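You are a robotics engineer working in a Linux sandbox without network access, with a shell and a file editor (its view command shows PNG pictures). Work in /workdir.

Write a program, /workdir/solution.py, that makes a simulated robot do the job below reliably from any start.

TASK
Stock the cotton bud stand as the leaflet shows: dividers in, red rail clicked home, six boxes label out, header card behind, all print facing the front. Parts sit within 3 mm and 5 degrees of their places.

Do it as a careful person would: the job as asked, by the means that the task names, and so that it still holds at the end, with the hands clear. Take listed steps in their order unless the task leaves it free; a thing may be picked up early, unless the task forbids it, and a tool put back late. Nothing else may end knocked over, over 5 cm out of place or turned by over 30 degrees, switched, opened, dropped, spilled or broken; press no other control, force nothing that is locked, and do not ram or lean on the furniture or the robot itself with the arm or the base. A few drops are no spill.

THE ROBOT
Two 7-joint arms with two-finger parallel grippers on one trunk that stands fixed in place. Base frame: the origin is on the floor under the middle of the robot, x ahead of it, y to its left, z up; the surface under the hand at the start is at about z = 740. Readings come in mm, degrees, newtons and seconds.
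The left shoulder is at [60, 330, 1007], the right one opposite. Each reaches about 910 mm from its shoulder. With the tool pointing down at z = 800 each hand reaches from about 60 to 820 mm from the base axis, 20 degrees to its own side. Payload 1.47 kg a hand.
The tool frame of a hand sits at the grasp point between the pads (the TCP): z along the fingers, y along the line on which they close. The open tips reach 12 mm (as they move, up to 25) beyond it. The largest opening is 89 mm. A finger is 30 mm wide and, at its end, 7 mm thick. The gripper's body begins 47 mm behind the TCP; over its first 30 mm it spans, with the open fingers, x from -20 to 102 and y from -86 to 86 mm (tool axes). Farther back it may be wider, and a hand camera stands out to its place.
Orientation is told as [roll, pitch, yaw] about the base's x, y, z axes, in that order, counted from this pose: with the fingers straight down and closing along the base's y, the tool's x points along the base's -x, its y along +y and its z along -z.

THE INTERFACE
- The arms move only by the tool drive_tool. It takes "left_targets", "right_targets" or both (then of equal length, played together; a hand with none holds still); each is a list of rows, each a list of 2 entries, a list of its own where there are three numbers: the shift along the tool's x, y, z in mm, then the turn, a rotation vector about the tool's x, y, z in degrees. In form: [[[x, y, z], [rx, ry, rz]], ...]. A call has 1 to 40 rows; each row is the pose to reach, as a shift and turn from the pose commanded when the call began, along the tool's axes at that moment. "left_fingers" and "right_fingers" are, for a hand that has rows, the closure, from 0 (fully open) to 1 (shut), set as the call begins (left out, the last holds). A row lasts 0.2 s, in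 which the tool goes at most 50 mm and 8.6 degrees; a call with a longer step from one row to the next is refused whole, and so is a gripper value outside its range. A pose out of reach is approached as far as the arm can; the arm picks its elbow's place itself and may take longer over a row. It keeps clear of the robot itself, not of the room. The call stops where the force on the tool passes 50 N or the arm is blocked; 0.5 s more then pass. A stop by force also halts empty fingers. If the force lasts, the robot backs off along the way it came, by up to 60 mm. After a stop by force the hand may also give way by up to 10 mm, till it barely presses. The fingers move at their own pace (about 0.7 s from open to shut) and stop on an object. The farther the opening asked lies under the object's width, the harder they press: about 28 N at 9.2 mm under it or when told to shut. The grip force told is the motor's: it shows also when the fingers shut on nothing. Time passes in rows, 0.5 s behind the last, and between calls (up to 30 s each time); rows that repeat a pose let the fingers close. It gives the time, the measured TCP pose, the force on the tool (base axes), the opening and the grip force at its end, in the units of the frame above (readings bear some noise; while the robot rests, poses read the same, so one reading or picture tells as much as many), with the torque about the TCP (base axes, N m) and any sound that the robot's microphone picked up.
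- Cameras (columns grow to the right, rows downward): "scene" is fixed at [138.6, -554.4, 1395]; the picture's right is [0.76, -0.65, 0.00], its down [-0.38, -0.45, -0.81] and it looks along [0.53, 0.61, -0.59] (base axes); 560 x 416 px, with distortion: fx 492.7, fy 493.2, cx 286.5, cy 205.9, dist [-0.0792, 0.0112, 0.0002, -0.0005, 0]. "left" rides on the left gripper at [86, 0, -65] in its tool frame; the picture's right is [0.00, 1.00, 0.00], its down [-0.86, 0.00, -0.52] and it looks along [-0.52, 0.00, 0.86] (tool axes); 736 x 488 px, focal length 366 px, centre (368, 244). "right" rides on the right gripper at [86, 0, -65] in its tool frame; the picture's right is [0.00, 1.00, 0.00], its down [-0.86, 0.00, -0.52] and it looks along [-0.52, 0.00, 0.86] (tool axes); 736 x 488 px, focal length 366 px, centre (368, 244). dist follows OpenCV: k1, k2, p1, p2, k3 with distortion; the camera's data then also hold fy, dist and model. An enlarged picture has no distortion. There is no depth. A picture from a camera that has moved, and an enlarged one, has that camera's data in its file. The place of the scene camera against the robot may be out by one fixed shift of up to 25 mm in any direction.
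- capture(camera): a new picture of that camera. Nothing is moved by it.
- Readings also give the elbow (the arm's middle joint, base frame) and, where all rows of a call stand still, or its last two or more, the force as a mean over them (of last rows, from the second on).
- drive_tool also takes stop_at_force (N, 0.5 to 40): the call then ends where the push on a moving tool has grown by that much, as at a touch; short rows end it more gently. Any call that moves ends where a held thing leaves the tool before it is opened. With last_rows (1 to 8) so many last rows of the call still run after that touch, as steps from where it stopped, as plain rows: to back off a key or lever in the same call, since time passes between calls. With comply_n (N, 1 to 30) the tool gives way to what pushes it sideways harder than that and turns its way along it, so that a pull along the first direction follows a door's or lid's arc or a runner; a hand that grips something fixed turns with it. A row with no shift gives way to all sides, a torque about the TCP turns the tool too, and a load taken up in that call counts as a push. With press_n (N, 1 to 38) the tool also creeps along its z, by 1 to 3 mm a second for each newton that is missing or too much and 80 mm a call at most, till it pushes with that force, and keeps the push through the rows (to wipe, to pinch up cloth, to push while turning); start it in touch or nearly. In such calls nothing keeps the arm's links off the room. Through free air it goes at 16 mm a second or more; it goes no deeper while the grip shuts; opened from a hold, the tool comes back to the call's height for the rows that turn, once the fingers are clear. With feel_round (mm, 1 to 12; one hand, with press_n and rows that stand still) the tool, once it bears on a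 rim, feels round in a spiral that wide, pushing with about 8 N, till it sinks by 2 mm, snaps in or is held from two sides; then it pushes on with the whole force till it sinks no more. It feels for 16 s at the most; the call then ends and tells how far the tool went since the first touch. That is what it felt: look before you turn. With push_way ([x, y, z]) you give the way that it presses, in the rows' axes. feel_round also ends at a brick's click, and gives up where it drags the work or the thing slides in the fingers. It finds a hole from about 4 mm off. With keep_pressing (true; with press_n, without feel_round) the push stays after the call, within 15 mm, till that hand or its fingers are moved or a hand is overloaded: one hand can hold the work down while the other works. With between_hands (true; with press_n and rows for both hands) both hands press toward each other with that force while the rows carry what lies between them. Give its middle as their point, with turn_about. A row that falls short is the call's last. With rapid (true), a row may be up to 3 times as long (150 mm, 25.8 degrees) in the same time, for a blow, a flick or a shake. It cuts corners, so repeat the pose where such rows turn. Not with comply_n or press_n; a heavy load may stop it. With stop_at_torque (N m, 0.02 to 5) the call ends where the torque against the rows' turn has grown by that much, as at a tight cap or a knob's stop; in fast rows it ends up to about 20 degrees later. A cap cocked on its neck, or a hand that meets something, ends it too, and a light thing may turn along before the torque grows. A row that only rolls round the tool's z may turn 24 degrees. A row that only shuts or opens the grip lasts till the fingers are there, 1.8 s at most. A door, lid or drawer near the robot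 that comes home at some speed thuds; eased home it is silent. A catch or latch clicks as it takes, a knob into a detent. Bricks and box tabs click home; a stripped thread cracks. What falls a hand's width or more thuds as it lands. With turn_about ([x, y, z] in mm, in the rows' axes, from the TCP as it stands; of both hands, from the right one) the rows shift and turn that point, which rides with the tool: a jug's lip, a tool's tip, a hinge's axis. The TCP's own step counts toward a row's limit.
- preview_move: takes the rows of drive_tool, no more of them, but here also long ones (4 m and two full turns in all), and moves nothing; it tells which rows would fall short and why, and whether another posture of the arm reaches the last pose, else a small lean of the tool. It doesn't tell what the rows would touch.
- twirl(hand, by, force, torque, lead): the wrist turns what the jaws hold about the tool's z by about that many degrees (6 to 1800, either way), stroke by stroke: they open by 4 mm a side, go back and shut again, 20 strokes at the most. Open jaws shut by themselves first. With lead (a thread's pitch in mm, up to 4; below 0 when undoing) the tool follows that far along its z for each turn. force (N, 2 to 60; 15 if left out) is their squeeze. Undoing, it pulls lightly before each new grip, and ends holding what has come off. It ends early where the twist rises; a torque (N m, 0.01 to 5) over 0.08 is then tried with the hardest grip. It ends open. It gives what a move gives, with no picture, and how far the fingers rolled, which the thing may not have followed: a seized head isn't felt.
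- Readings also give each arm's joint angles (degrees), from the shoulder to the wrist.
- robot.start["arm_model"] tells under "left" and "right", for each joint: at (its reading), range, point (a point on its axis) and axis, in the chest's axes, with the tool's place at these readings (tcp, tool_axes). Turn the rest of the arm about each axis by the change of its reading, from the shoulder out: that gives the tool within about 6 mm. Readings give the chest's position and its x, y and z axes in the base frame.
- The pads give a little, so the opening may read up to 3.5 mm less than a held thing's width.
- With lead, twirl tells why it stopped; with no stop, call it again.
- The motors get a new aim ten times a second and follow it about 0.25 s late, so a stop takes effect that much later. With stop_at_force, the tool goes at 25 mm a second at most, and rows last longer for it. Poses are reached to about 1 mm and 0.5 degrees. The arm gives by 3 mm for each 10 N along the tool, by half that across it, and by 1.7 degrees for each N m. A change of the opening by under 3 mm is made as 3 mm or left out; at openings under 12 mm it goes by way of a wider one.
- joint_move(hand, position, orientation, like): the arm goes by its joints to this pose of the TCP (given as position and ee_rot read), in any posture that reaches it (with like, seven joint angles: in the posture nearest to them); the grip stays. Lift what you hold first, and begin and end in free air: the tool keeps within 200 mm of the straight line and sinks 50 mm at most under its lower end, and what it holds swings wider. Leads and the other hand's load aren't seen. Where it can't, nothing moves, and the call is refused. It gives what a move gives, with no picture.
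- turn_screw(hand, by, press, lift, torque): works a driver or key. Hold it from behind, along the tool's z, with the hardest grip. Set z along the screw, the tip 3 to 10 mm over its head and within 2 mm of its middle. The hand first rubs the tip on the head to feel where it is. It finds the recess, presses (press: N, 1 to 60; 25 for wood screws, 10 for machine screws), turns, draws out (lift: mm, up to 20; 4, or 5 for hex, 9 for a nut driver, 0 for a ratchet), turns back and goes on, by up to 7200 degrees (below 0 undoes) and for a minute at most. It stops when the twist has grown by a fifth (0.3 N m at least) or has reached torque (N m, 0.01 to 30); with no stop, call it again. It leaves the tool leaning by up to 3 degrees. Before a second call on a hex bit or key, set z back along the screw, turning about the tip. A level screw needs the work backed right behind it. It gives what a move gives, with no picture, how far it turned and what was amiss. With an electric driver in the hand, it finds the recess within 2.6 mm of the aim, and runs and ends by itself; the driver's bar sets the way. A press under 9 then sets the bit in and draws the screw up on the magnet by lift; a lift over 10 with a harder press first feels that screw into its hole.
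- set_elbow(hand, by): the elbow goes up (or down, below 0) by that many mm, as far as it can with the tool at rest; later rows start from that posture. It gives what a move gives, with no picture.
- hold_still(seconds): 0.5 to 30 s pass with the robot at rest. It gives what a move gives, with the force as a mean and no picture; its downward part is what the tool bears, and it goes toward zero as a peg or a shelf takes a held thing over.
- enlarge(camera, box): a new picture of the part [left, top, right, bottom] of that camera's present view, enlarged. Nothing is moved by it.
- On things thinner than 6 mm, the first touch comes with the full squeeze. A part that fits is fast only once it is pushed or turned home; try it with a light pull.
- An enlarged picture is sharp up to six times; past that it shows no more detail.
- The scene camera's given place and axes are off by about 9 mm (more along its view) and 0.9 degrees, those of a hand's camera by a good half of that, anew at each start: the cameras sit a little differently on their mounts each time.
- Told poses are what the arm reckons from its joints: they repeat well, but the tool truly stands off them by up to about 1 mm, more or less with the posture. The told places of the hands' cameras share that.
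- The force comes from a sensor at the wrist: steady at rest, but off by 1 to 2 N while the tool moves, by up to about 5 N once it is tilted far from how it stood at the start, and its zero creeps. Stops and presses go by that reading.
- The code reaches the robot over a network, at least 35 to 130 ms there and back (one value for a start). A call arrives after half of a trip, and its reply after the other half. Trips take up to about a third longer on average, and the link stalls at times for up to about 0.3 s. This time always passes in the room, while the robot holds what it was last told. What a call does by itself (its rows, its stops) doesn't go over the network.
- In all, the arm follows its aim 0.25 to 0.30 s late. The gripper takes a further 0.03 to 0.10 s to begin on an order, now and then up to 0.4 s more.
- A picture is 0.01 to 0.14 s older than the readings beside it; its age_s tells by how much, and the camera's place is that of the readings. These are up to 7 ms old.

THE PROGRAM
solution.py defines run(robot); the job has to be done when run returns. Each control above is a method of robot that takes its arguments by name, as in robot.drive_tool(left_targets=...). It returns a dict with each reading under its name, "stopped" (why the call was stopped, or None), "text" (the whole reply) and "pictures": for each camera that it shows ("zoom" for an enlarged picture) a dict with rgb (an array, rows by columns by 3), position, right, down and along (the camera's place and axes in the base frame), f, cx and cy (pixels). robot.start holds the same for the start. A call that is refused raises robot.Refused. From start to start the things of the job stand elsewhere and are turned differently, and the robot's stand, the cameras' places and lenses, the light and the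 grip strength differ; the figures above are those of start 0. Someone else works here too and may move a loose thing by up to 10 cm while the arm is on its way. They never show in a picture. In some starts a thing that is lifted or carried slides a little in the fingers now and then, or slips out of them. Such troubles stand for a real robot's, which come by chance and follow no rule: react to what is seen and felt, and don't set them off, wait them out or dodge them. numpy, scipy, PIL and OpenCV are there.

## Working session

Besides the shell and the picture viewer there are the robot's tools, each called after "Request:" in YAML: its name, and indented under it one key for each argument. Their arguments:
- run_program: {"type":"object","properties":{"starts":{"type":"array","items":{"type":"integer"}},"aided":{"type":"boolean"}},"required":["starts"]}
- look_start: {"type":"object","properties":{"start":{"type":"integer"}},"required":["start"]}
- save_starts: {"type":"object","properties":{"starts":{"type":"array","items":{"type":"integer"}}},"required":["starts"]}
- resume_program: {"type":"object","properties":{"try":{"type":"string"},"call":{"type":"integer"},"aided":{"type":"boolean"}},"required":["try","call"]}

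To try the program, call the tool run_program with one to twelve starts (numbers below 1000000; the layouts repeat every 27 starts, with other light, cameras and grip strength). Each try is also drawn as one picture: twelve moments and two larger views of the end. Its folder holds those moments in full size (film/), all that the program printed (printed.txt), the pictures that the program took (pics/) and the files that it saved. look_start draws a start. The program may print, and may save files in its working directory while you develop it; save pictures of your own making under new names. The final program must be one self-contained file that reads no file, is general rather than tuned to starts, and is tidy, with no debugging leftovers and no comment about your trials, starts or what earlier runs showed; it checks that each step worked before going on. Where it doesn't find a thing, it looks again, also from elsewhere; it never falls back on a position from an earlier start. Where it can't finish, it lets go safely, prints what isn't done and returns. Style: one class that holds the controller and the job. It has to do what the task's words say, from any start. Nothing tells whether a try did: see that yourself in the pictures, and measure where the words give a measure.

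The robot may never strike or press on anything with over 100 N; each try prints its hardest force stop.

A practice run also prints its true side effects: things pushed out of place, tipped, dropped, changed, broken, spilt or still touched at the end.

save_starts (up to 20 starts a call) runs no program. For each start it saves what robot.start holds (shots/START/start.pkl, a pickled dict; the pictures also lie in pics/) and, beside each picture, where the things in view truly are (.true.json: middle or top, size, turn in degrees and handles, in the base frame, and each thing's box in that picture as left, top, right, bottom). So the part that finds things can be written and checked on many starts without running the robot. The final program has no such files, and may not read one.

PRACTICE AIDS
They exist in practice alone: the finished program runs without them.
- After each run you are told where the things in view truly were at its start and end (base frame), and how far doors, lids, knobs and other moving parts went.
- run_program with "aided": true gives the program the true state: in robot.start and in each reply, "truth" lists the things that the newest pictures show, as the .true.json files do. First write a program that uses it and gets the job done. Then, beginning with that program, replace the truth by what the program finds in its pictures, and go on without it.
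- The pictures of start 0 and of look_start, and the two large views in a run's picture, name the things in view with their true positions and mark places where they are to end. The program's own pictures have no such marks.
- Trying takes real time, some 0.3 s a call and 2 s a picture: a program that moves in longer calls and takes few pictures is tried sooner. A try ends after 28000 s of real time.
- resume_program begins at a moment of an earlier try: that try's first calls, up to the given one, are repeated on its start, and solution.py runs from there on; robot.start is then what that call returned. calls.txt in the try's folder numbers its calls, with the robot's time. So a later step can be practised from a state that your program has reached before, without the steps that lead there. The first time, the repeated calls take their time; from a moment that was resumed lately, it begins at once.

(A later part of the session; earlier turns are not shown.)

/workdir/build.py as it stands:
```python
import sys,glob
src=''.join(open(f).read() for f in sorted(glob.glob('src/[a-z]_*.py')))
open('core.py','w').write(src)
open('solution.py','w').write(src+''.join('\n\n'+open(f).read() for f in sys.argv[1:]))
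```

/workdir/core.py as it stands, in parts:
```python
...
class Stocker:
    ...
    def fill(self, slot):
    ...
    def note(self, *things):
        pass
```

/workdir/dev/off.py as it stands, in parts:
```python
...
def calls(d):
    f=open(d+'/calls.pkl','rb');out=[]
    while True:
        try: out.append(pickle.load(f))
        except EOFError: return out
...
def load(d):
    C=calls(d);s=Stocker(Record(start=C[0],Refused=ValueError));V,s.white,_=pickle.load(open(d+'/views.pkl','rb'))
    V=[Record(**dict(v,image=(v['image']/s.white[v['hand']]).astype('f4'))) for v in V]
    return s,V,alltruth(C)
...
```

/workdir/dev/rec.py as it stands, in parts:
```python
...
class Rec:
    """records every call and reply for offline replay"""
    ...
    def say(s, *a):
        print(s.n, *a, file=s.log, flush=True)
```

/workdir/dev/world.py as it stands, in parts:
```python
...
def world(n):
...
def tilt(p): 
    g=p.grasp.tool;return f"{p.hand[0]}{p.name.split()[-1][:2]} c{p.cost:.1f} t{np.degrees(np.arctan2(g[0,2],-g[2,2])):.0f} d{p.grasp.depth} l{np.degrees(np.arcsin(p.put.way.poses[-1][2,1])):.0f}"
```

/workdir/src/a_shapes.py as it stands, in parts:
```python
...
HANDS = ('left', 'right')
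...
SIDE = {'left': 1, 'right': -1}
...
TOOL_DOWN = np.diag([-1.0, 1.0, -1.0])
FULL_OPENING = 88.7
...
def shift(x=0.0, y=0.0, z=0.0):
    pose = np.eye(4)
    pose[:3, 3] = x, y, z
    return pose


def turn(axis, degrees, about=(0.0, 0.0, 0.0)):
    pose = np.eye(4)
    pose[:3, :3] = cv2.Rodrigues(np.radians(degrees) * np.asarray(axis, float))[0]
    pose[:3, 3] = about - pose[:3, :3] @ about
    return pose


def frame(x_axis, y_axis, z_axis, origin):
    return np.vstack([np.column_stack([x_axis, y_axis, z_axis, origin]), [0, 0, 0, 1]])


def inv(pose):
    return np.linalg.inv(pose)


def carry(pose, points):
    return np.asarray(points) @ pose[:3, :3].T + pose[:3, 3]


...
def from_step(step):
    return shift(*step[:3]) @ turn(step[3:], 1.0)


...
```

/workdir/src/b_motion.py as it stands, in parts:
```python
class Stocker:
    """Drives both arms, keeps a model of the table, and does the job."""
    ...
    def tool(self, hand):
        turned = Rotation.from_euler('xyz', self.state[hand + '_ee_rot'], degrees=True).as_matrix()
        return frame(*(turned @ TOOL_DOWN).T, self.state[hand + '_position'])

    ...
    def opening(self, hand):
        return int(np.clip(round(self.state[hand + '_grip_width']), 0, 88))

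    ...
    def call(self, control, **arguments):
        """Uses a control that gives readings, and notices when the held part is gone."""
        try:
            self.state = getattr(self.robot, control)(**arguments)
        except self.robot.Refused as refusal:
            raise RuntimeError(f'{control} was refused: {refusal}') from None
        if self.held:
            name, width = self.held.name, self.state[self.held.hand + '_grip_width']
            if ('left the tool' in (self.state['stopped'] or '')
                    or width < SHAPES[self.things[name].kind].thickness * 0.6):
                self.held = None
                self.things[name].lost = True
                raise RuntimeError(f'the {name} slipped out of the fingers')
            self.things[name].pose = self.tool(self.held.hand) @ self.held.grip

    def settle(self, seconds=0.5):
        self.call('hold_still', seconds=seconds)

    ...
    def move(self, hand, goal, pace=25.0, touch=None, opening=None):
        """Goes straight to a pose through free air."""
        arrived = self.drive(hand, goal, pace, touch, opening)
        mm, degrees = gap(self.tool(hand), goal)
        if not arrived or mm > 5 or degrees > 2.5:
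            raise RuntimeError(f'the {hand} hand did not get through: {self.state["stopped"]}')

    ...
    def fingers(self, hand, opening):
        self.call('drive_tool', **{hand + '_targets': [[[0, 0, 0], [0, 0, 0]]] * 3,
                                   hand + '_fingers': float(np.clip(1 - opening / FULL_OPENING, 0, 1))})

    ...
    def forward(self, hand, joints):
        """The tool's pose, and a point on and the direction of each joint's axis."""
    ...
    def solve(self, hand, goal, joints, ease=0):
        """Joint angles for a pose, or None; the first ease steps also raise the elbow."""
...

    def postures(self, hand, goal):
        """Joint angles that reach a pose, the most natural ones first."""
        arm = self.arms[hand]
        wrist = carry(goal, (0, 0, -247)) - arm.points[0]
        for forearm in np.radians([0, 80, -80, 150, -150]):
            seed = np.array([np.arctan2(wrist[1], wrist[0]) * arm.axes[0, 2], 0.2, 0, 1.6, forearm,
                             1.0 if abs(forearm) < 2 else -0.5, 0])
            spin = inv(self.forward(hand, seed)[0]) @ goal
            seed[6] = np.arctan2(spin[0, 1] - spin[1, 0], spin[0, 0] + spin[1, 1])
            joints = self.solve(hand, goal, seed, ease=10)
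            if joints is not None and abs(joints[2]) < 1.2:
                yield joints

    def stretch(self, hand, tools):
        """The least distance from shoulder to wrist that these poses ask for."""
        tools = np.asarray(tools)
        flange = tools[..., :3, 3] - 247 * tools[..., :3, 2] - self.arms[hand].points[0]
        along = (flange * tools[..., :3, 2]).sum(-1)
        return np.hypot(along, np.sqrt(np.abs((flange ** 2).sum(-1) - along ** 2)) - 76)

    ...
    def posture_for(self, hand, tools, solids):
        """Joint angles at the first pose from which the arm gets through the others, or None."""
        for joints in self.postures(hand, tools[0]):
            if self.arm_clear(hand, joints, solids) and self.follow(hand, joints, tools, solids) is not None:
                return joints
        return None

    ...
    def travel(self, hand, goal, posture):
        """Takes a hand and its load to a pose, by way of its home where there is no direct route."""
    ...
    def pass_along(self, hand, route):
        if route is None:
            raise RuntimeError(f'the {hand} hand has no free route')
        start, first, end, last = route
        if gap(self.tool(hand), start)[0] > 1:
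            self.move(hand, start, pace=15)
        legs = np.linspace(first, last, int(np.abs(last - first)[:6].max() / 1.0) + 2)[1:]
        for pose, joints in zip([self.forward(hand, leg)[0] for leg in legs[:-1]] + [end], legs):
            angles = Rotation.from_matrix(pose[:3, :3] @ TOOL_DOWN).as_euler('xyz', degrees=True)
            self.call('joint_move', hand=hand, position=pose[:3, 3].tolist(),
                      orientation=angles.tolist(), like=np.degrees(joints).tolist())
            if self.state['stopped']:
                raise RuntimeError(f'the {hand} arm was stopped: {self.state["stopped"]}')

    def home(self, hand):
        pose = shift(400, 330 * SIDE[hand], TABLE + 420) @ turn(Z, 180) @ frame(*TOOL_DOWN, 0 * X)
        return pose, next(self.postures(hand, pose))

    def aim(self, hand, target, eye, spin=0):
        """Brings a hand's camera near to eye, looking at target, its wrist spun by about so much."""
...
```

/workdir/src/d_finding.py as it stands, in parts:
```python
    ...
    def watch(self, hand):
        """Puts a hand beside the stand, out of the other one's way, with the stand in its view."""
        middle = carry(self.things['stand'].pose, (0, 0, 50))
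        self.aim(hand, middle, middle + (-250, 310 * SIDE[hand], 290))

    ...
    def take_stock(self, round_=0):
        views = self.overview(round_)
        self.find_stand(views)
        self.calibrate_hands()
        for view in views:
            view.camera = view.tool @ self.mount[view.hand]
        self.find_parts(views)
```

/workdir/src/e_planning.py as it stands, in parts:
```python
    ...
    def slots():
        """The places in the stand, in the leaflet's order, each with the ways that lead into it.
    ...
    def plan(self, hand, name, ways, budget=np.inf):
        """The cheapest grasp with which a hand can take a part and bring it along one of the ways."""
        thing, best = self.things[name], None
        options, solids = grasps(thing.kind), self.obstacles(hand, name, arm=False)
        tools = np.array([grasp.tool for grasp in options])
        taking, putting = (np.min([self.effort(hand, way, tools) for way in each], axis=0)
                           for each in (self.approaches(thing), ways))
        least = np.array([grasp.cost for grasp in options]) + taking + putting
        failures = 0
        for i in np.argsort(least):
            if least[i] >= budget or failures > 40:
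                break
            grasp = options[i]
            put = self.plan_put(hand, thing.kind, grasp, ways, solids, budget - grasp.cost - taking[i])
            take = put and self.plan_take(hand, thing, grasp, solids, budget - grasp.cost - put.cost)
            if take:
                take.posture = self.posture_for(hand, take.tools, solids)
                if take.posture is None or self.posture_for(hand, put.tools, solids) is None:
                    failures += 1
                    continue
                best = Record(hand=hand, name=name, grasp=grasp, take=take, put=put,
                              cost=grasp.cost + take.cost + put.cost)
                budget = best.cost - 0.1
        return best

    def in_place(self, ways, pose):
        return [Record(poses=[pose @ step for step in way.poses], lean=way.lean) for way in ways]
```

View /workdir/runs/012_start0/film.png

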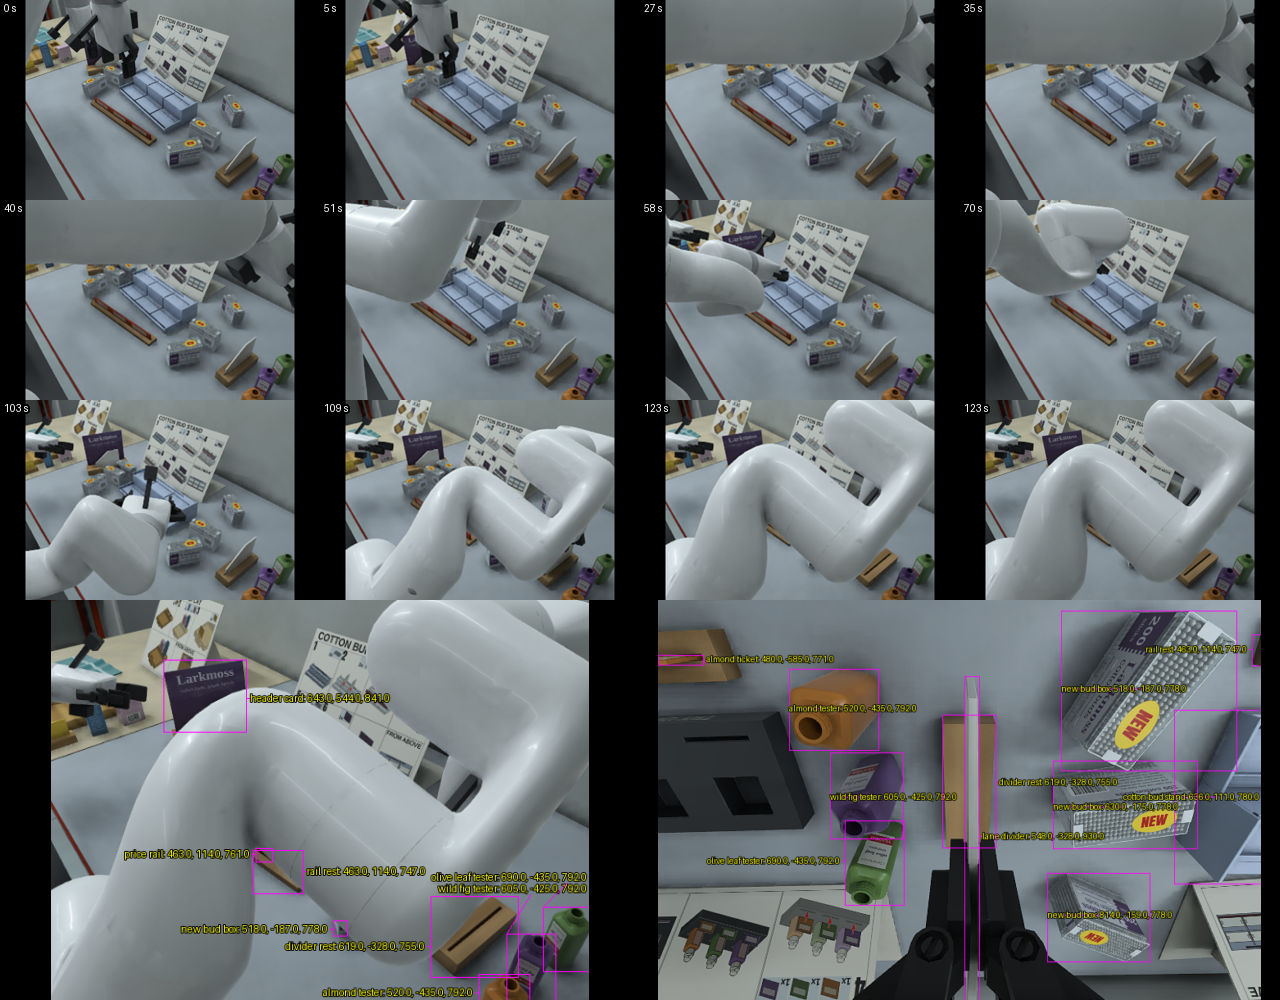

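```bash
cd /workdir && python - <<'E'
p='src/b_motion.py';s=open(p).read()
a=s.index("    def postures(");b=s.index("    def stretch(")
s=s[:a]+'''    def postures(self, hand, goal):
        """Joint angles that reach a pose with the elbow up and the wrist not flipped over."""
        arm = self.arms[hand]
        wrist = carry(goal, (0, 0, -247)) - arm.points[0]
        for forearm, extra in product(np.radians([0, 70, -70]), (0, 2 * np.pi)):
            seed = np.array([np.arctan2(wrist[1], wrist[0]) * arm.axes[0, 2], 0.2, 0, 1.6, forearm, 1.0, 0])
            spin = inv(self.forward(hand, seed)[0]) @ goal
            seed[6] = np.arctan2(spin[0, 1] - spin[1, 0], spin[0, 0] + spin[1, 1])
            if extra and abs(seed[6]) < 2.2:
                continue
            seed[6] -= extra * np.sign(seed[6])
            joints = self.solve(hand, goal, seed, ease=10)
            if joints is not None and abs(joints[2]) < 0.7 and abs(joints[4]) < 2.0 and abs(joints[6]) < 2.8:
                yield joints

'''+s[b:]
a=s.index("        legs = np.linspace(first, last");b=s.index("    def home(")
s=s[:a]+'''        legs = np.linspace(first, last, int((np.abs(last - first) * (1, 1, 1, 1, 1, 1, 0.4)).max()) + 2)
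        for before, joints in zip(legs, legs[1:]):
            pose = end if np.allclose(joints, last) else self.forward(hand, joints)[0]
            angles = Rotation.from_matrix(pose[:3, :3] @ TOOL_DOWN).as_euler('xyz', degrees=True)
            try:
                self.call('joint_move', hand=hand, position=pose[:3, 3].tolist(),
                          orientation=angles.tolist(), like=np.degrees(joints).tolist())
            except self.robot.Refused:
                for step in np.linspace(before, joints, 6)[1:-1]:
                    self.move(hand, self.forward(hand, step)[0])
                self.move(hand, pose)
            if self.state['stopped']:
                raise RuntimeError(f'the {hand} arm was stopped: {self.state["stopped"]}')

'''+s[b:]
s=s.replace('''        try:
            self.state = getattr(self.robot, control)(**arguments)
        except self.robot.Refused as refusal:
            raise RuntimeError(f'{control} was refused: {refusal}') from None
''','''        self.state = getattr(self.robot, control)(**arguments)
''')
open(p,'w').write(s)
p='src/d_finding.py';s=open(p).read()
s=s.replace("self.aim(hand, middle, middle + (-250, 310 * SIDE[hand], 290))","""self.aim(hand, middle, middle + (-230, 330 * SIDE[hand], 310), 180)
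        if self.opening(hand) < 80:
            self.fingers(hand, FULL_OPENING)""")
open(p,'w').write(s)
p='src/e_planning.py';s=open(p).read()
s=s.replace('''                take.posture = self.posture_for(hand, take.tools, solids)
                if take.posture is None or self.posture_for(hand, put.tools, solids) is None:
                    failures += 1
                    continue
                best = Record(hand=hand, name=name, grasp=grasp, take=take, put=put,
                              cost=grasp.cost + take.cost + put.cost)
                budget = best.cost - 0.1
''','''                take.posture, put.posture = (self.posture_for(hand, each.tools, solids) for each in (take, put))
                if take.posture is None or put.posture is None:
                    failures += 1
                    continue
                spin = abs(take.posture[6]) + abs(put.posture[6]) + abs(take.posture[6] - put.posture[6])
                cost = grasp.cost + take.cost + put.cost + spin / 30
                if cost < budget:
                    best = Record(hand=hand, name=name, grasp=grasp, take=take, put=put, cost=cost)
                    budget = cost - 0.1
''')
open(p,'w').write(s)
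E
cat > dev/try1.py <<'E'
def desc(t):
    if isinstance(t, Record) and hasattr(t, 'pose'):
        p = t.pose; e = Rotation.from_matrix(p[:3, :3]).as_euler('xyz', degrees=True)
        return f'[{t.name} {p[:3,3].round(1)} {e.round(1)} s={t.score:.2f} n={t.count}]'
    return round(t, 2) if isinstance(t, float) else t
def snap(s, r, **more):
    pickle.dump(dict({k: v for k, v in vars(s).items() if k not in ('robot', 'note', 'state')}, start0=r.start, **more), open(f'snap{r.n}.pkl', 'wb'))
RESUME = None
def run(robot):
    r = Rec(robot); first = 0
    if RESUME:
        d = pickle.load(open(RESUME, 'rb')); r.start = d.pop('start0'); first = d.pop('i'); r.n = int(RESUME.split('snap')[1][:-4])
        s = Stocker(r); vars(s).update(d); s.state = robot.start
        if 'left_position' not in s.state: s.settle()
    else: s = Stocker(r)
    s.note = lambda *a: r.say('#', *map(desc, a))
    try:
        if not RESUME:
            s.take_stock()
            for t in s.things.values(): s.note(t)
        for i, slot in list(enumerate(s.slots()))[first:]:
            snap(s, r, i=i)
            s.fill(slot)
    except Exception: print(traceback.format_exc()[-500:]); snap(s, r, i=i)
    print('cpu', time.process_time(), 'calls', r.n)
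E
python build.py dev/rec.py dev/try1.py && export OMP_NUM_THREADS=1 OPENBLAS_NUM_THREADS=1 && cat > t2.py <<'E'
from dev.world import *
for n in (0,3,14,19):
    s=world(n)
    s.travel=lambda h,p,q: print(n,h,p[:3,3],np.degrees(q).round(),round(np.degrees(np.arccos(-p[2,2]))))
    s.watch('left');s.watch('right')
    S=s.things['stand'].pose
    p=s.plan('right','divider 2',s.in_place(s.slots()[0].ways,S),12);print(p and (tilt(p),np.degrees(p.take.posture).round(),np.degrees(p.put.posture).round()))
E
python t2.py
```

```text
0 left [ 480.69  367.84 1076.78] [-21. -11.   0. 115.  30.  82. 117.] 30
0 right [ 475.85 -138.82 1080.19] [ 16. -18.   0. 124.  25.  59. 140.] 27
('r2 c0.8 t0 d26 l0', array([  0.,  21.,  -0., 102.,   0.,  56.,   3.]), array([34., 50., -0., 52.,  0., 78., 37.]))
3 left [ 473.74  201.46 1079.04] [  5. -20.   0. 125.  28.  65. 133.] 28
3 right [ 475.73 -304.44 1078.27] [-12. -17.   0. 121.  30.  76. 122.] 29
('r2 c0.7 t0 d26 l0', array([-9., 52., -0., 52.,  0., 76., 21.]), array([21., 30., -0., 85.,  0., 65., 20.]))
14 left [ 551.5   409.9  1075.86] [-23.   6.   0.  96.  30.  85. 119.] 31
14 right [ 542.67  -99.93 1079.27] [ 18.  -4.   0. 110.  24.  58. 143.] 27
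('r2 c2.0 t22 d20 l0', array([ 11.,  25.,  -0., 107.,  -9.,  27.,  19.]), array([ 38.,  51.,  -0.,  58., -17.,  56.,  47.]))
19 left [ 597.69  342.07 1076.86] [-14.   9.   0.  92.  30.  80. 125.] 30
19 right [ 595.3  -167.89 1079.02] [  8.   4.   0. 100.  28.  65. 137.] 28
('r2 c2.0 t22 d20 l0', array([  2.,   1.,   0., 140.,   6.,  16., -11.]), array([ 30.,  51.,  -0.,  57., -13.,  53.,  34.]))
```

Request:
run_program:
  starts: [0]
  aided: true

```text
start 0: the program ran to its end; ended at 205 s after 93 calls; force stops 1, the hardest at 50 N; side effects: bs header is still touched; picture: runs/013_start0/film.png
truly, at the start (base frame, mm): cotton bud stand middle [636.0, 111.0, 780.0], turned -93.0 degrees; lane divider middle [631.0, 505.0, 798.0], turned -17.0 degrees; lane divider middle [619.0, -329.0, 798.0], turned -3.0 degrees; header card middle [643.0, 544.0, 841.0], turned -17.0 degrees; new bud box middle [482.0, 357.0, 778.0], turned -167.0 degrees; new bud box middle [593.0, 369.0, 778.0], turned 103.0 degrees; new bud box middle [668.0, 378.0, 778.0], turned -84.0 degrees; new bud box middle [518.0, -187.0, 778.0], turned -27.0 degrees; new bud box middle [630.0, -175.0, 778.0], turned 98.0 degrees; new bud box middle [814.0, -159.0, 778.0], turned -120.0 degrees; price rail middle [463.0, 114.0, 761.0], turned -82.0 degrees; rail rest middle [463.0, 114.0, 747.0], turned -82.0 degrees
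truly, at the end (base frame, mm): cotton bud stand middle [636.0, 111.0, 780.0], turned -93.0 degrees; lane divider middle [630.0, 502.0, 798.0], turned -17.0 degrees; lane divider middle [632.0, 53.0, 799.0], turned -3.0 degrees; header card middle [644.0, 543.0, 841.0], turned -17.0 degrees; new bud box middle [482.0, 357.0, 778.0], turned -167.0 degrees; new bud box middle [593.0, 369.0, 778.0], turned 103.0 degrees; new bud box middle [668.0, 378.0, 778.0], turned -84.0 degrees; new bud box middle [518.0, -187.0, 778.0], turned -27.0 degrees; new bud box middle [630.0, -175.0, 778.0], turned 98.0 degrees; new bud box middle [814.0, -159.0, 778.0], turned -120.0 degrees; price rail middle [463.0, 114.0, 761.0], turned -82.0 degrees; card rest middle [636.0, 521.0, 755.0], turned -17.0 degrees; small cream carton middle [500.0, 780.0, 785.0], turned -177.0 degrees; leaflet middle [872.0, 201.0, 873.0], turned -86.0 degrees; large wash carton middle [400.0, 778.0, 807.0], turned -96.0 degrees; divider rest middle [619.0, -328.0, 755.0], turned -3.0 degrees
~~~~~^^^^^^^^^^^^^^^^^^^^^^^^^^^^^^^^^^^^^^^^^^^^^
  File "solution.py", line 545, in travel
    self.move(hand, goal, pace=15)
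    ~~~~~~~~~^^^^^^^^^^^^^^^^^^^^^
  File "solution.py", line 384, in move
    raise RuntimeError(f'the {hand} hand did not get through: {self.state["stopped"]}')
RuntimeError: the left hand did not get through: stopped in row 4 (left hand): the force on the tool passed its limit at 50 N (the readings are from after the stop); the commanded pose is now the measured one

cpu 108.833034049 calls 93
```

```bash
cd /workdir; cat > lg.sh <<'E'
#!/bin/bash
# lg.sh run from to : compact log
grep -v -E 'hold_still|capture|enlarge' runs/$1/log.txt | awk -v a=${2:-0} -v b=${3:-99999} '$1>=a && $1<=b' | sed -E 's/ q \[[^]]*\]//; s/drive_tool/dr/; s/joint_move/jm/; s/  +/ /g; s/\[ /[/g; s/the force on the tool changed.*/TOUCH/' | cut -c1-${W:-230}
E
chmod +x lg.sh; ./lg.sh 013_start0 44 | grep -v ' jm '
```

```text
46 # [stand [636.4 110.2 739.9] [0.1 -0. -92.8] s=0.99 n=2949]
46 # [leaflet [874.4 201.3 740.3] [-0.1 0.1 -85.7] s=0.88 n=172]
46 # [box 1 [668.1 377.5 740.2] [-0. -0. -83.6] s=0.98 n=308]
46 # [box 2 [481.4 356.9 740.1] [-0. 0. -167.2] s=0.97 n=268]
46 # [box 3 [814.5 -159.6 740. ] [0. -0. -120.2] s=0.96 n=402]
46 # [box 4 [630.3 -175.6 740.2] [0. -0. 97.8] s=0.92 n=402]
46 # [box 5 [593. 368.6 740. ] [0. 0. 102.7] s=0.92 n=269]
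46 # [box 6 [517.6 -187.6 740.3] [0. 0. -27.] s=0.89 n=305]
46 # [rail rest [462.5 113.7 740.1] [-0. -0. -82.3] s=0.87 n=341]
46 # [rail [463.1 113.2 744.9] [0.7 0. -82.3] s=0.94 n=325]
46 # [card rest [636.7 523.7 739.8] [0. 0. -17.3] s=0.74 n=155]
46 # [card [643.9 546.6 745.7] [1.3 -0. -17.3] s=0.93 n=146]
46 # [divider rest [619. -329.1 740. ] [-0. 0. -2.6] s=0.81 n=261]
46 # [right divider [619. -329.2 745.8] [-0.1 -0. -2.7] s=0.94 n=213]
46 # [left divider [630.5 504.7 746. ] [-0.1 0. -17.2] s=0.96 n=209]
46 # plan right divider right 0.83 26 [0.04 0. 96.11 180. 0. 0. ]
47 dr right t 105.6 [475.6, -130.2, 1075.6] [11.0, -24.8, 43.0] F [0.2, -0.2, -0.1] w 23.5 0.0 
49 dr right t 110.4 [618.6, -328.9, 889.7] [0.4, -0.2, 177.3] F [-0.4, 0.0, -0.2] w 23.5 0.2 
51 # close look [right divider [618.6 -328.9 745.8] [-0. 0. -2.8] s=0.82 n=102] [divider rest [618.7 -329. 740. ] [-0. 0. -2.7] s=0.93 n=70]
52 dr right t 112.8 [618.8, -329.1, 890.1] [0.0, 0.1, 176.8] F [-0.1, 0.1, -0.1] w 23.5 0.0 
53 dr right t 116.1 [618.2, -328.5, 840.6] [0.0, 0.0, 177.3] F [0.0, 0.0, 0.1] w 23.5 0.2 
54 dr right t 117.8 [618.6, -328.4, 842.4] [-0.1, -0.2, 177.3] F [-0.9, -0.4, 3.9] w 4.1 25.5 
55 dr right t 119.9 [618.6, -329.0, 873.4] [-0.1, -0.1, 177.3] F [0.0, 0.2, -0.7] w 4.1 25.5 
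56 dr right t 121.4 [618.1, -329.1, 932.8] [-0.1, -0.2, 177.3] F [-0.1, 0.0, -0.8] w 4.1 25.7 
58 dr right t 124.5 [628.6, 52.9, 915.4] [0.0, 0.0, 177.2] F [0.3, -0.1, -0.1] w 4.1 25.6 
60 # stand [stand [636.8 110.2 740.1] [-0. -0.1 -92.8] s=0.97 n=538]
61 # side [stand [636.8 110.2 740.1] [-0. -0.1 -92.8] s=0.95 n=480]
61 # measured [stand [636.8 110.2 740.1] [-0. -0.1 -92.8] s=0.97 n=1018] [right divider [629. 52.6 819.4] [-0.1 -0. -2.9] s=0.88 n=194] [0.67 0.01 0.83 -0.06 -0.01 -0.08]
62 dr right t 127.6 [628.7, 52.8, 913.4] [0.0, 0.0, 177.2] F [0.3, 0.0, -0.4] w 4.1 25.7 
63 dr right t 128.5 [628.2, 54.4, 913.0] [0.0, 0.0, 177.2] F [0.0, -0.1, -0.1] w 4.1 26.2 
64 dr right t 129.4 [628.4, 52.5, 914.1] [0.0, 0.0, 177.2] F [0.1, 0.0, -0.3] w 4.1 26.2 
65 dr right t 138.1 [628.6, 52.8, 866.9] [0.0, 0.0, 177.7] F [0.3, 0.4, -0.2] w 4.1 25.6 
66 dr right t 141.6 [628.4, 53.1, 850.5] [0.0, 0.0, 177.2] F [0.4, 0.2, -0.3] w 4.1 25.9 
67 dr right t 142.8 [632.0, 52.8, 850.8] [0.0, 0.0, 177.2] F [0.3, 0.2, -0.5] w 4.1 25.9 
68 dr right t 145.8 [632.1, 52.7, 842.2] [0.0, -0.1, 177.2] F [0.5, 0.2, 0.6] w 4.1 25.8 stopped in row 11 (right hand): TOUCH
68 # stopped [0.16 -0.17 0.72 0.03 0.04 -0.1 ] [0.5 0.2 0.6]
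69 dr right t 147.5 [632.1, 52.7, 842.2] [0.0, -0.1, 177.2] F [0.2, 0.0, 0.3] w 18.0 0.1 
70 dr right t 150.1 [632.2, 52.8, 882.2] [0.0, -0.1, 177.2] F [0.0, 0.2, -0.2] w 18.0 0.1 
71 dr right t 165.6 [632.2, 53.0, 911.9] [0.3, -0.3, 177.2] F [-0.1, 0.2, -0.1] w 18.0 0.0 
74 dr right t 171.8 [476.4, -130.1, 1075.8] [11.1, -24.7, 43.0] F [0.1, -0.2, -0.1] w 88.7 0.0 
75 dr left t 174.1 [483.5, 367.3, 1081.0] [-19.9, -23.0, -32.3] F [-0.1, -0.2, 0.5] w 24.1 0.1 
78 dr left t 179.9 [634.6, 543.0, 983.1] [-1.5, 0.2, 162.8] F [-0.2, 0.2, 0.5] w 24.1 0.0 
80 # close look [card [642.3 542.3 745.6] [0.1 -0. -17.2] s=0.62 n=80] [card rest [637.4 523.4 739.9] [0. 0. -17.3] s=0.91 n=52] [left divider [629.9 505.3 745.9] [0.2 0. -17.5] s=0.85 n=101]
81 dr left t 182.3 [634.1, 544.3, 982.1] [-0.2, 0.1, 162.8] F [0.0, -0.3, 0.1] w 24.1 0.1 
82 dr left t 185.4 [633.8, 544.7, 934.1] [-0.2, 0.1, 162.8] F [-0.2, -0.2, 0.5] w 24.1 0.1 
83 dr left t 186.9 [634.0, 544.8, 934.3] [-0.6, -0.3, 162.7] F [0.0, 0.5, 1.1] w 4.1 25.5 
84 dr left t 188.8 [634.1, 544.6, 951.9] [0.0, 0.0, 162.7] F [0.0, 0.3, 0.2] w 4.1 25.8 
85 dr left t 191.7 [643.2, 575.4, 949.7] [10.1, 0.1, 162.7] F [-0.3, -0.4, 0.9] w 4.1 25.6 
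86 dr left t 193.1 [643.6, 574.9, 949.0] [10.6, -0.1, 162.7] F [-0.2, -1.1, -0.1] w 16.0 0.4 
87 dr left t 195.8 [646.1, 582.2, 988.3] [10.6, -0.1, 162.7] F [0.0, -0.1, 0.3] w 16.0 0.1 
89 # tipped [card [642.4 539. 763.8] [-10.1 0.2 -15.9] s=0.07 n=81]
89 # tipped [card rest [636.3 520.4 739.9] [0.1 0. -17.1] s=0.54 n=74]
89 # tipped [left divider [630.3 500.4 745.9] [-0.5 0. -17.1] s=0.56 n=101]
89 # plan left divider left 1.66 15 [21.21 0. 114.61 180. 0. 0. ]
90 dr left t 200.4 [646.1, 582.1, 988.7] [10.6, -0.1, 162.7] F [0.0, -0.3, 0.1] w 12.9 0.0 
91 dr left t 201.9 [618.0, 569.6, 1018.5] [10.4, 0.1, 162.7] F [-0.1, -0.3, 0.2] w 12.9 0.0 
93 dr left t 204.8 [651.2, 495.8, 902.7] [0.2, 0.2, 162.7] F [0.6, -0.4, 1.8] w 12.9 0.4 stopped in row 4 (left hand): the force on the tool passed its limit a 
```

```bash
cd /workdir && python - <<'E'
from dev.off import *
C=calls('runs/013_start0')
for i in list(range(48,70))+list(range(84,90)):
    n,kw,r=C[i];h='right' if i<72 else 'left'
    if n in('capture','enlarge'): 
        print(i,n,[(t['name'],t['centre'],t['tilt']) for t in r.get('truth',[]) if t['name'] in('header card','card rest')]);continue
    print(i,n,r[h+'_position'],r[h+'_ee_rot'],np.round(r[h+'_joint angles'],1),np.round(kw.get(h+'_targets',[[0]])[-1],2).ravel(),[(t['centre'],t['tilt']) for t in r.get('truth',[]) if t['name']=='header card' and i>80])
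print(C[68][2]['stopped'])
E
ls runs/013_start0/film runs/013_start0/pics | head -50
```

```text
48 joint_move [589.2, -329.1, 890.0] [0.0, 0.3, 177.4] [ -0.1  15.6   0.3 110.5  -0.1  53.6   2.8] [0] []
49 drive_tool [618.6, -328.9, 889.7] [0.4, -0.2, 177.3] [  0.1  21.2   0.2 102.3  -0.6  56.7   3.3] [29.83 -1.59  0.24 -0.14 -0.3   0.12] []
50 hold_still [618.8, -328.8, 889.9] [0.4, -0.2, 177.3] [  0.1  21.3   0.2 102.2  -0.6  56.8   3.3] [0] []
51 capture [('header card', [643.0, 544.0, 841.0], 1)]
52 drive_tool [618.8, -329.1, 890.1] [0.0, 0.1, 176.8] [ -0.1  21.    0.2 102.6  -0.1  56.3   3.4] [-0.07  0.06 -0.01  0.36  0.18  0.12] []
53 drive_tool [618.2, -328.5, 840.6] [0.0, 0.0, 177.3] [ -0.1  25.    0.3 105.5  -0.2  49.6   3. ] [-0.18 -0.21 48.19 -0.04 -0.12 -0.39] []
54 drive_tool [618.6, -328.4, 842.4] [-0.1, -0.2, 177.3] [ -0.1  25.    0.3 105.1  -0.1  50.1   2.8] [0 0 0 0 0 0] []
55 drive_tool [618.6, -329.0, 873.4] [-0.1, -0.1, 177.3] [ -0.2  22.4   0.3 103.4   0.   54.3   2.8] [  0.03   0.42 -31.51  -0.14   0.18   0.11] []
56 drive_tool [618.1, -329.1, 932.8] [-0.1, -0.2, 177.3] [-0.2 18.6  0.3 98.8  0.  62.8  2.8] [ -0.1  -0.1 -60.    0.    0.   -0. ] []
57 joint_move [628.2, 53.5, 943.4] [0.0, 0.0, 177.3] [33.7 50.9  0.7 45.4 -0.6 83.7 37. ] [0] []
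58 drive_tool [628.6, 52.9, 915.4] [0.0, 0.0, 177.2] [33.6 50.   0.8 51.7 -0.6 78.3 37. ] [ 0.21  0.4  29.35 -0.01  0.07  0.05] []
59 hold_still [628.4, 52.6, 914.7] [0.0, 0.0, 177.2] [33.6 50.   0.7 51.7 -0.6 78.3 37. ] [0] []
60 capture [('header card', [643.0, 544.0, 841.0], 1), ('card rest', [637.0, 524.0, 755.0], 0)]
61 enlarge [('header card', [643.0, 544.0, 841.0], 1), ('card rest', [637.0, 524.0, 755.0], 0)]
62 drive_tool [628.7, 52.8, 913.4] [0.0, 0.0, 177.2] [33.6 50.   0.8 51.9 -0.6 78.1 37. ] [ 0.02 -0.59  1.22 -0.03 -0.06 -0.1 ] []
63 drive_tool [628.2, 54.4, 913.0] [0.0, 0.0, 177.2] [33.7 50.3  0.8 51.5 -0.6 78.2 37.1] [-0.27 -0.38 -0.08 -0.03 -0.06 -0.1 ] []
64 drive_tool [628.4, 52.5, 914.1] [0.0, 0.0, 177.2] [33.6 50.   0.8 51.9 -0.6 78.2 37. ] [ 0.31  1.2  -0.48 -0.03 -0.06 -0.1 ] []
65 drive_tool [628.6, 52.8, 866.9] [0.0, 0.0, 177.7] [33.5 50.8  0.9 58.1 -0.7 71.1 36.5] [-0.03 -0.44 47.12 -0.02 -0.04 -0.07] []
66 drive_tool [628.4, 53.1, 850.5] [0.0, 0.0, 177.2] [33.6 51.6  0.8 59.5 -0.7 69.  37.1] [-0.22 -0.29 16.42 -0.03 -0.06  0.4 ] []
67 drive_tool [632.0, 52.8, 850.8] [0.0, 0.0, 177.2] [33.4 52.4  0.8 58.  -0.6 69.6 36.9] [ 3.49 -0.    0.02 -0.03 -0.06 -0.1 ] []
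68 drive_tool [632.1, 52.7, 842.2] [0.0, -0.1, 177.2] [33.3 52.9  0.8 58.4 -0.6 68.7 36.8] [-0.13 -0.11 12.32 -0.03 -0.06 -0.1 ] []
69 drive_tool [632.1, 52.7, 842.2] [0.0, -0.1, 177.2] [33.3 52.9  0.8 58.4 -0.6 68.7 36.8] [0 0 0 0 0 0] []
84 drive_tool [634.1, 544.6, 951.9] [0.0, 0.0, 162.7] [-20.7  29.    0.3  80.2  -0.2  70.8 -37.7] [  0.19   0.22 -17.87  -0.46   0.32  -0.06] [([643.0, 543.0, 859.0], 0)]
85 drive_tool [643.2, 575.4, 949.7] [10.1, 0.1, 162.7] [-26.8  41.9   2.   59.    6.2  85.9 -43.4] [  0.16 -32.44   2.55 -10.     0.01  -0.06] [([648.0, 558.0, 858.0], 9)]
86 drive_tool [643.6, 574.9, 949.0] [10.6, -0.1, 162.7] [-26.8  42.6   2.1  57.9   6.3  86.8 -43.3] [0 0 0 0 0 0] [([647.0, 554.0, 858.0], 8)]
87 drive_tool [646.1, 582.2, 988.3] [10.6, -0.1, 162.7] [-27.2  46.7   2.1  44.4   6.2  96.2 -42.7] [  0.   0. -40.  -0.  -0.   0.] [([644.0, 544.0, 841.0], 2)]
88 hold_still [646.1, 582.1, 988.7] [10.6, -0.1, 162.7] [-27.2  46.7   2.1  44.4   6.2  96.2 -42.7] [0] [([644.0, 544.0, 841.0], 2)]
89 capture [('header card', [644.0, 544.0, 841.0], 2), ('card rest', [636.0, 521.0, 755.0], 0)]
stopped in row 11 (right hand): the force on the tool changed by as much as was asked; the commanded pose now lies on the row's line, as far along as the tool got
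runs/013_start0/film:
00_0s.png
01_12s.png
02_34s.png
03_47s.png
04_60s.png
05_72s.png
06_106s.png
07_118s.png
08_138s.png
09_166s.png
10_187s.png
11_205s.png

runs/013_start0/pics:
000_left.json
000_left.png
000_right.json
000_right.png
000_scene.json
000_scene.png
005_left.json
005_left.png
008_left.json
008_left.png
012_right.json
012_right.png
015_right.json
015_right.png
019_left.json
019_left.png
022_left.json
022_left.png
028_left.json
028_left.png
033_left.json
033_left.png
041_right.json
041_right.png
045_right.json
045_right.png
050_right.json
050_right.png
053_right.json
053_right.png
063_right.json
063_right.png
074_right.json
074_right.png
075_zoom.json
```

```bash
cd /workdir && cat > t3.py <<'E'
from dev.off import *
C=calls(sys.argv[1]);s=Stocker(Record(start=C[0],Refused=ValueError));cmd={h:s.tool(h) for h in HANDS}
for i,(n,kw,r) in enumerate(C[1:],1):
    if n in('capture','enlarge') or isinstance(r,str): continue
    s.state=r
    if n=='joint_move':
        h=kw['hand'];cmd[h]=frame(*(Rotation.from_euler('xyz',kw['orientation'],degrees=True).as_matrix()@TOOL_DOWN).T,kw['position'])
    elif n=='drive_tool':
        h='left' if 'left_targets' in kw else 'right';cmd[h]=cmd[h]@from_step(np.ravel(kw[h+'_targets'][-1]))
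        if r['stopped']: cmd[h]=s.tool(h)
    if i>=int(sys.argv[2]):
        T=s.tool(h);d=T[:3,3]-cmd[h][:3,3];w=Rotation.from_matrix(T[:3,:3]@cmd[h][:3,:3].T).as_rotvec(degrees=True)
        print(i,n[:5],h[0],d.round(1),w.round(1),'STOP' if r['stopped'] else '')
E
python t3.py runs/013_start0 38
```

```text
38 joint r [-0.1  0.5 -0. ] [ 0.   0.1 -0.2] 
39 joint r [-0.   0.2 -0.1] [ 0.2  0.2 -0. ] 
40 hold_ r [ 0.2  0.1 -0. ] [0.1 0.2 0. ] 
42 joint r [0.3 0.4 0.5] [-0.1  0.3  0.1] 
43 hold_ r [ 0.   0.1 -0. ] [-0.1  0.2  0.1] 
45 joint r [ 0.  -0.5  0.2] [-0.1 -0.1  0.1] 
46 joint r [-0.4 -0.1  0.3] [-0.1  0.1 -0.1] 
47 drive r [-0.4 -0.   0.5] [-0.   0.  -0.1] 
48 joint r [ 0.1 -0.2  0.1] [ 0.1 -0.3  0.1] 
49 drive r [-0.3 -0.1  0. ] [-0.1 -0.1  0.1] 
50 hold_ r [-0.1 -0.   0.2] [-0.1 -0.1  0.1] 
52 drive r [-0.1 -0.3  0.4] [-0.1 -0.2 -0.3] 
53 drive r [-0.4  0.  -0.9] [-0.1 -0.2 -0.1] 
54 drive r [-0.   0.1  0.9] [ 0.1 -0.  -0.1] 
55 drive r [-0.1 -0.   0.4] [ 0.2  0.  -0. ] 
56 drive r [-0.6 -0.3 -0.2] [ 0.2  0.1 -0. ] 
57 joint r [-0.2  0.4 -0.6] [0.  0.1 0.1] 
58 drive r [-0.   0.2  0.7] [0.  0.1 0. ] 
59 hold_ r [-0.2 -0.1  0. ] [0.  0.1 0. ] 
62 drive r [ 0.  -0.5 -0.1] [ 0.1  0.1 -0.1] 
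63 drive r [-0.2  0.7 -0.6] [ 0.1  0.  -0.2] 
64 drive r [-0.3  0.1  0.1] [ 0.1 -0.  -0.3] 
65 drive r [-0. -0. -0.] [ 0.1 -0.1  0.1] 
66 drive r [-0.  0. -0.] [ 0.1 -0.1  0. ] 
67 drive r [ 0.1 -0.1  0.3] [ 0.2 -0.2 -0.1] 
68 drive r [0. 0. 0.] [0. 0. 0.] STOP
69 drive r [0. 0. 0.] [0. 0. 0.] 
70 drive r [0.  0.1 0. ] [0. 0. 0.] 
71 drive r [ 0.   0.3 -0.3] [-0.3  0.2  0. ] 
72 joint r [-0.2  0.1  0.2] [-0.  -0.2  0.1] 
73 joint r [-0.4 -0.3  0.7] [ 0.1  0.1 -0.1] 
74 drive r [-0.1  0.   0.5] [-0.   0.2 -0. ] 
75 drive l [-0.2 -0.1 -0.1] [-0.1 -0.3 -0.1] 
76 joint l [-0.1  0.3 -0.3] [-0.1  0.   0. ] 
77 joint l [ 0.3  0.9 -0.7] [-0.2  0.1  0. ] 
78 drive l [ 0.5 -0.2  0.2] [-0.  -0.2  0.1] 
79 hold_ l [ 0.3 -0.3  0.1] [-0.  -0.2  0.1] 
81 drive l [ 0.3 -0.2  0. ] [-0.  -0.3  0.1] 
82 drive l [ 0.1  0.1 -0.1] [ 0.  -0.3  0.2] 
83 drive l [0.3 0.2 0.1] [ 0.5 -0.1  0.1] 
84 drive l [ 0.3  0.3 -0.1] [ 0.4 -0.   0. ] 
85 drive l [-0.5  0.2  0.4] [ 0.3 -0.1 -0. ] 
86 drive l [-0.1 -0.3 -0.3] [-0.1  0.2 -0. ] 
87 drive l [ 0.4  0.1 -0.3] [-0.1  0.2 -0. ] 
88 hold_ l [ 0.4 -0.   0.1] [-0.1  0.2 -0. ] 
90 drive l [ 0.4 -0.   0.1] [-0.1  0.2 -0. ] 
91 drive l [-0.1 -0.6  0. ] [-0. -0. -0.] 
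92 joint l [-0.2  0.2 -0.1] [-0.2  0.1 -0.2] 
93 drive l [0. 0. 0.] [0. 0. 0.] STOP
```

```bash
cd /workdir
cat > dev/exp1.py <<'E'
def run(robot):
    r = Rec(robot); s = Stocker(r); s.fences = []
    h = 'right'; P = shift(640, 50, 990) @ turn(Z, 177) @ frame(*TOOL_DOWN, 0 * X)
    s.travel(h, P, next(s.postures(h, P)))
    cmd = P
    def err():
        T = s.tool(h); return np.r_[T[:3, 3] - cmd[:3, 3], Rotation.from_matrix(T[:3, :3] @ cmd[:3, :3].T).as_rotvec(degrees=True)]
    for label, d, n, kw in (('zero', 0, 2, {}), ('fast', 4, 1, {}), ('slow', 4, 4, {}), ('slowF', 4, 4, dict(stop_at_force=5)), ('tiny', .3, 1, {}), ('vslowF', 4, 10, dict(stop_at_force=5))):
        E = []; H = []
        for k in range(10):
            sgn = 1 if k < 5 else -1
            s.call('drive_tool', right_targets=[[[0, 0, sgn * d * (i + 1) / n], [0, 0, 0]] for i in range(n)], **kw); cmd = cmd @ shift(z=sgn * d)
            E.append(err()); s.settle(1.0); H.append(err())
        print(label, 'end', np.sqrt(np.mean(np.square(E), 0)), 'held', np.sqrt(np.mean(np.square(H), 0)), 'y', np.array(H)[:, 1].round(1))
E
python build.py dev/rec.py dev/exp1.py
```

```text
(no output)
```

Request:
run_program:
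  starts: [0]

```text
start 0: the program crashed; ended at 0 s after 0 calls; force stops 0; side effects: none; picture: runs/014_start0/film.png
truly, at the start (base frame, mm): cotton bud stand middle [636.0, 111.0, 780.0], turned -93.0 degrees; lane divider middle [631.0, 505.0, 798.0], turned -17.0 degrees; lane divider middle [619.0, -329.0, 798.0], turned -3.0 degrees; header card middle [643.0, 544.0, 841.0], turned -17.0 degrees; new bud box middle [482.0, 357.0, 778.0], turned -167.0 degrees; new bud box middle [593.0, 369.0, 778.0], turned 103.0 degrees; new bud box middle [668.0, 378.0, 778.0], turned -84.0 degrees; new bud box middle [518.0, -187.0, 778.0], turned -27.0 degrees; new bud box middle [630.0, -175.0, 778.0], turned 98.0 degrees; new bud box middle [814.0, -159.0, 778.0], turned -120.0 degrees; price rail middle [463.0, 114.0, 761.0], turned -82.0 degrees; rail rest middle [463.0, 114.0, 747.0], turned -82.0 degrees
truly, at the end (base frame, mm): cotton bud stand middle [636.0, 111.0, 780.0], turned -93.0 degrees; lane divider middle [631.0, 505.0, 798.0], turned -17.0 degrees; lane divider middle [619.0, -329.0, 798.0], turned -3.0 degrees; header card middle [643.0, 544.0, 841.0], turned -17.0 degrees; new bud box middle [482.0, 357.0, 778.0], turned -167.0 degrees; new bud box middle [593.0, 369.0, 778.0], turned 103.0 degrees; new bud box middle [668.0, 378.0, 778.0], turned -84.0 degrees; new bud box middle [518.0, -187.0, 778.0], turned -27.0 degrees; new bud box middle [630.0, -175.0, 778.0], turned 98.0 degrees; new bud box middle [814.0, -159.0, 778.0], turned -120.0 degrees; price rail middle [463.0, 114.0, 761.0], turned -82.0 degrees; rail rest middle [463.0, 114.0, 747.0], turned -82.0 degrees
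Traceback (most recent call last):
  File "solution.py", line 1232, in run
    s.travel(h, P, next(s.postures(h, P)))
                   ~~~~^^^^^^^^^^^^^^^^^^
StopIteration
```

```bash
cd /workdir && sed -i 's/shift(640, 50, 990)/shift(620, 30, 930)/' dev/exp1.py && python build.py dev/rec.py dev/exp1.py
```

```text
(no output)
```

Request:
run_program:
  starts: [0]
  aided: true

```text
start 0: the program ran to its end; ended at 188 s after 122 calls; force stops 0; side effects: none; picture: runs/015_start0/film.png
truly, at the start (base frame, mm): cotton bud stand middle [636.0, 111.0, 780.0], turned -93.0 degrees; lane divider middle [631.0, 505.0, 798.0], turned -17.0 degrees; lane divider middle [619.0, -329.0, 798.0], turned -3.0 degrees; header card middle [643.0, 544.0, 841.0], turned -17.0 degrees; new bud box middle [482.0, 357.0, 778.0], turned -167.0 degrees; new bud box middle [593.0, 369.0, 778.0], turned 103.0 degrees; new bud box middle [668.0, 378.0, 778.0], turned -84.0 degrees; new bud box middle [518.0, -187.0, 778.0], turned -27.0 degrees; new bud box middle [630.0, -175.0, 778.0], turned 98.0 degrees; new bud box middle [814.0, -159.0, 778.0], turned -120.0 degrees; price rail middle [463.0, 114.0, 761.0], turned -82.0 degrees; rail rest middle [463.0, 114.0, 747.0], turned -82.0 degrees
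truly, at the end (base frame, mm): cotton bud stand middle [636.0, 111.0, 780.0], turned -93.0 degrees; lane divider middle [631.0, 505.0, 798.0], turned -17.0 degrees; lane divider middle [619.0, -329.0, 798.0], turned -3.0 degrees; header card middle [643.0, 544.0, 841.0], turned -17.0 degrees; new bud box middle [482.0, 357.0, 778.0], turned -167.0 degrees; new bud box middle [593.0, 369.0, 778.0], turned 103.0 degrees; new bud box middle [668.0, 378.0, 778.0], turned -84.0 degrees; new bud box middle [518.0, -187.0, 778.0], turned -27.0 degrees; new bud box middle [630.0, -175.0, 778.0], turned 98.0 degrees; new bud box middle [814.0, -159.0, 778.0], turned -120.0 degrees; price rail middle [463.0, 114.0, 761.0], turned -82.0 degrees; rail rest middle [463.0, 114.0, 747.0], turned -82.0 degrees; leaflet middle [872.0, 201.0, 873.0], turned -86.0 degrees; divider rest middle [619.0, -329.0, 755.0], turned -3.0 degrees
zero end [0.1  0.21 0.1  0.2  0.09 0.  ] held [0.1  0.21 0.1  0.2  0.09 0.  ] y [0.2 0.2 0.3 0.2 0.2 0.2 0.2 0.2 0.2 0.2]
fast end [0.25 0.22 0.45 0.2  0.13 0.06] held [0.22 0.2  0.27 0.2  0.09 0.  ] y [ 0.2  0.3  0.3  0.2  0.1 -0.1 -0.1 -0.3  0.  -0.1]
slow end [0.38 0.25 0.35 0.21 0.1  0.03] held [0.36 0.26 0.27 0.2  0.09 0.  ] y [-0.1  0.1 -0.3  0.   0.4  0.4  0.3 -0.2 -0.1 -0.3]
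slowF end [0.34 0.29 0.38 0.21 0.1  0.04] held [0.35 0.27 0.3  0.2  0.09 0.03] y [-0.3 -0.3 -0.1  0.   0.2  0.1 -0.3 -0.5 -0.3 -0.2]
tiny end [0.04 0.22 0.23 0.2  0.09 0.03] held [0.   0.22 0.25 0.2  0.09 0.  ] y [-0.2 -0.2 -0.2 -0.2 -0.2 -0.2 -0.2 -0.2 -0.3 -0.3]
vslowF end [0.34 0.34 0.33 0.2  0.09 0.03] held [0.36 0.33 0.33 0.2  0.09 0.  ] y [-0.1 -0.4 -0.6 -0.5 -0.5  0.1  0.  -0.1  0.  -0.1]
```

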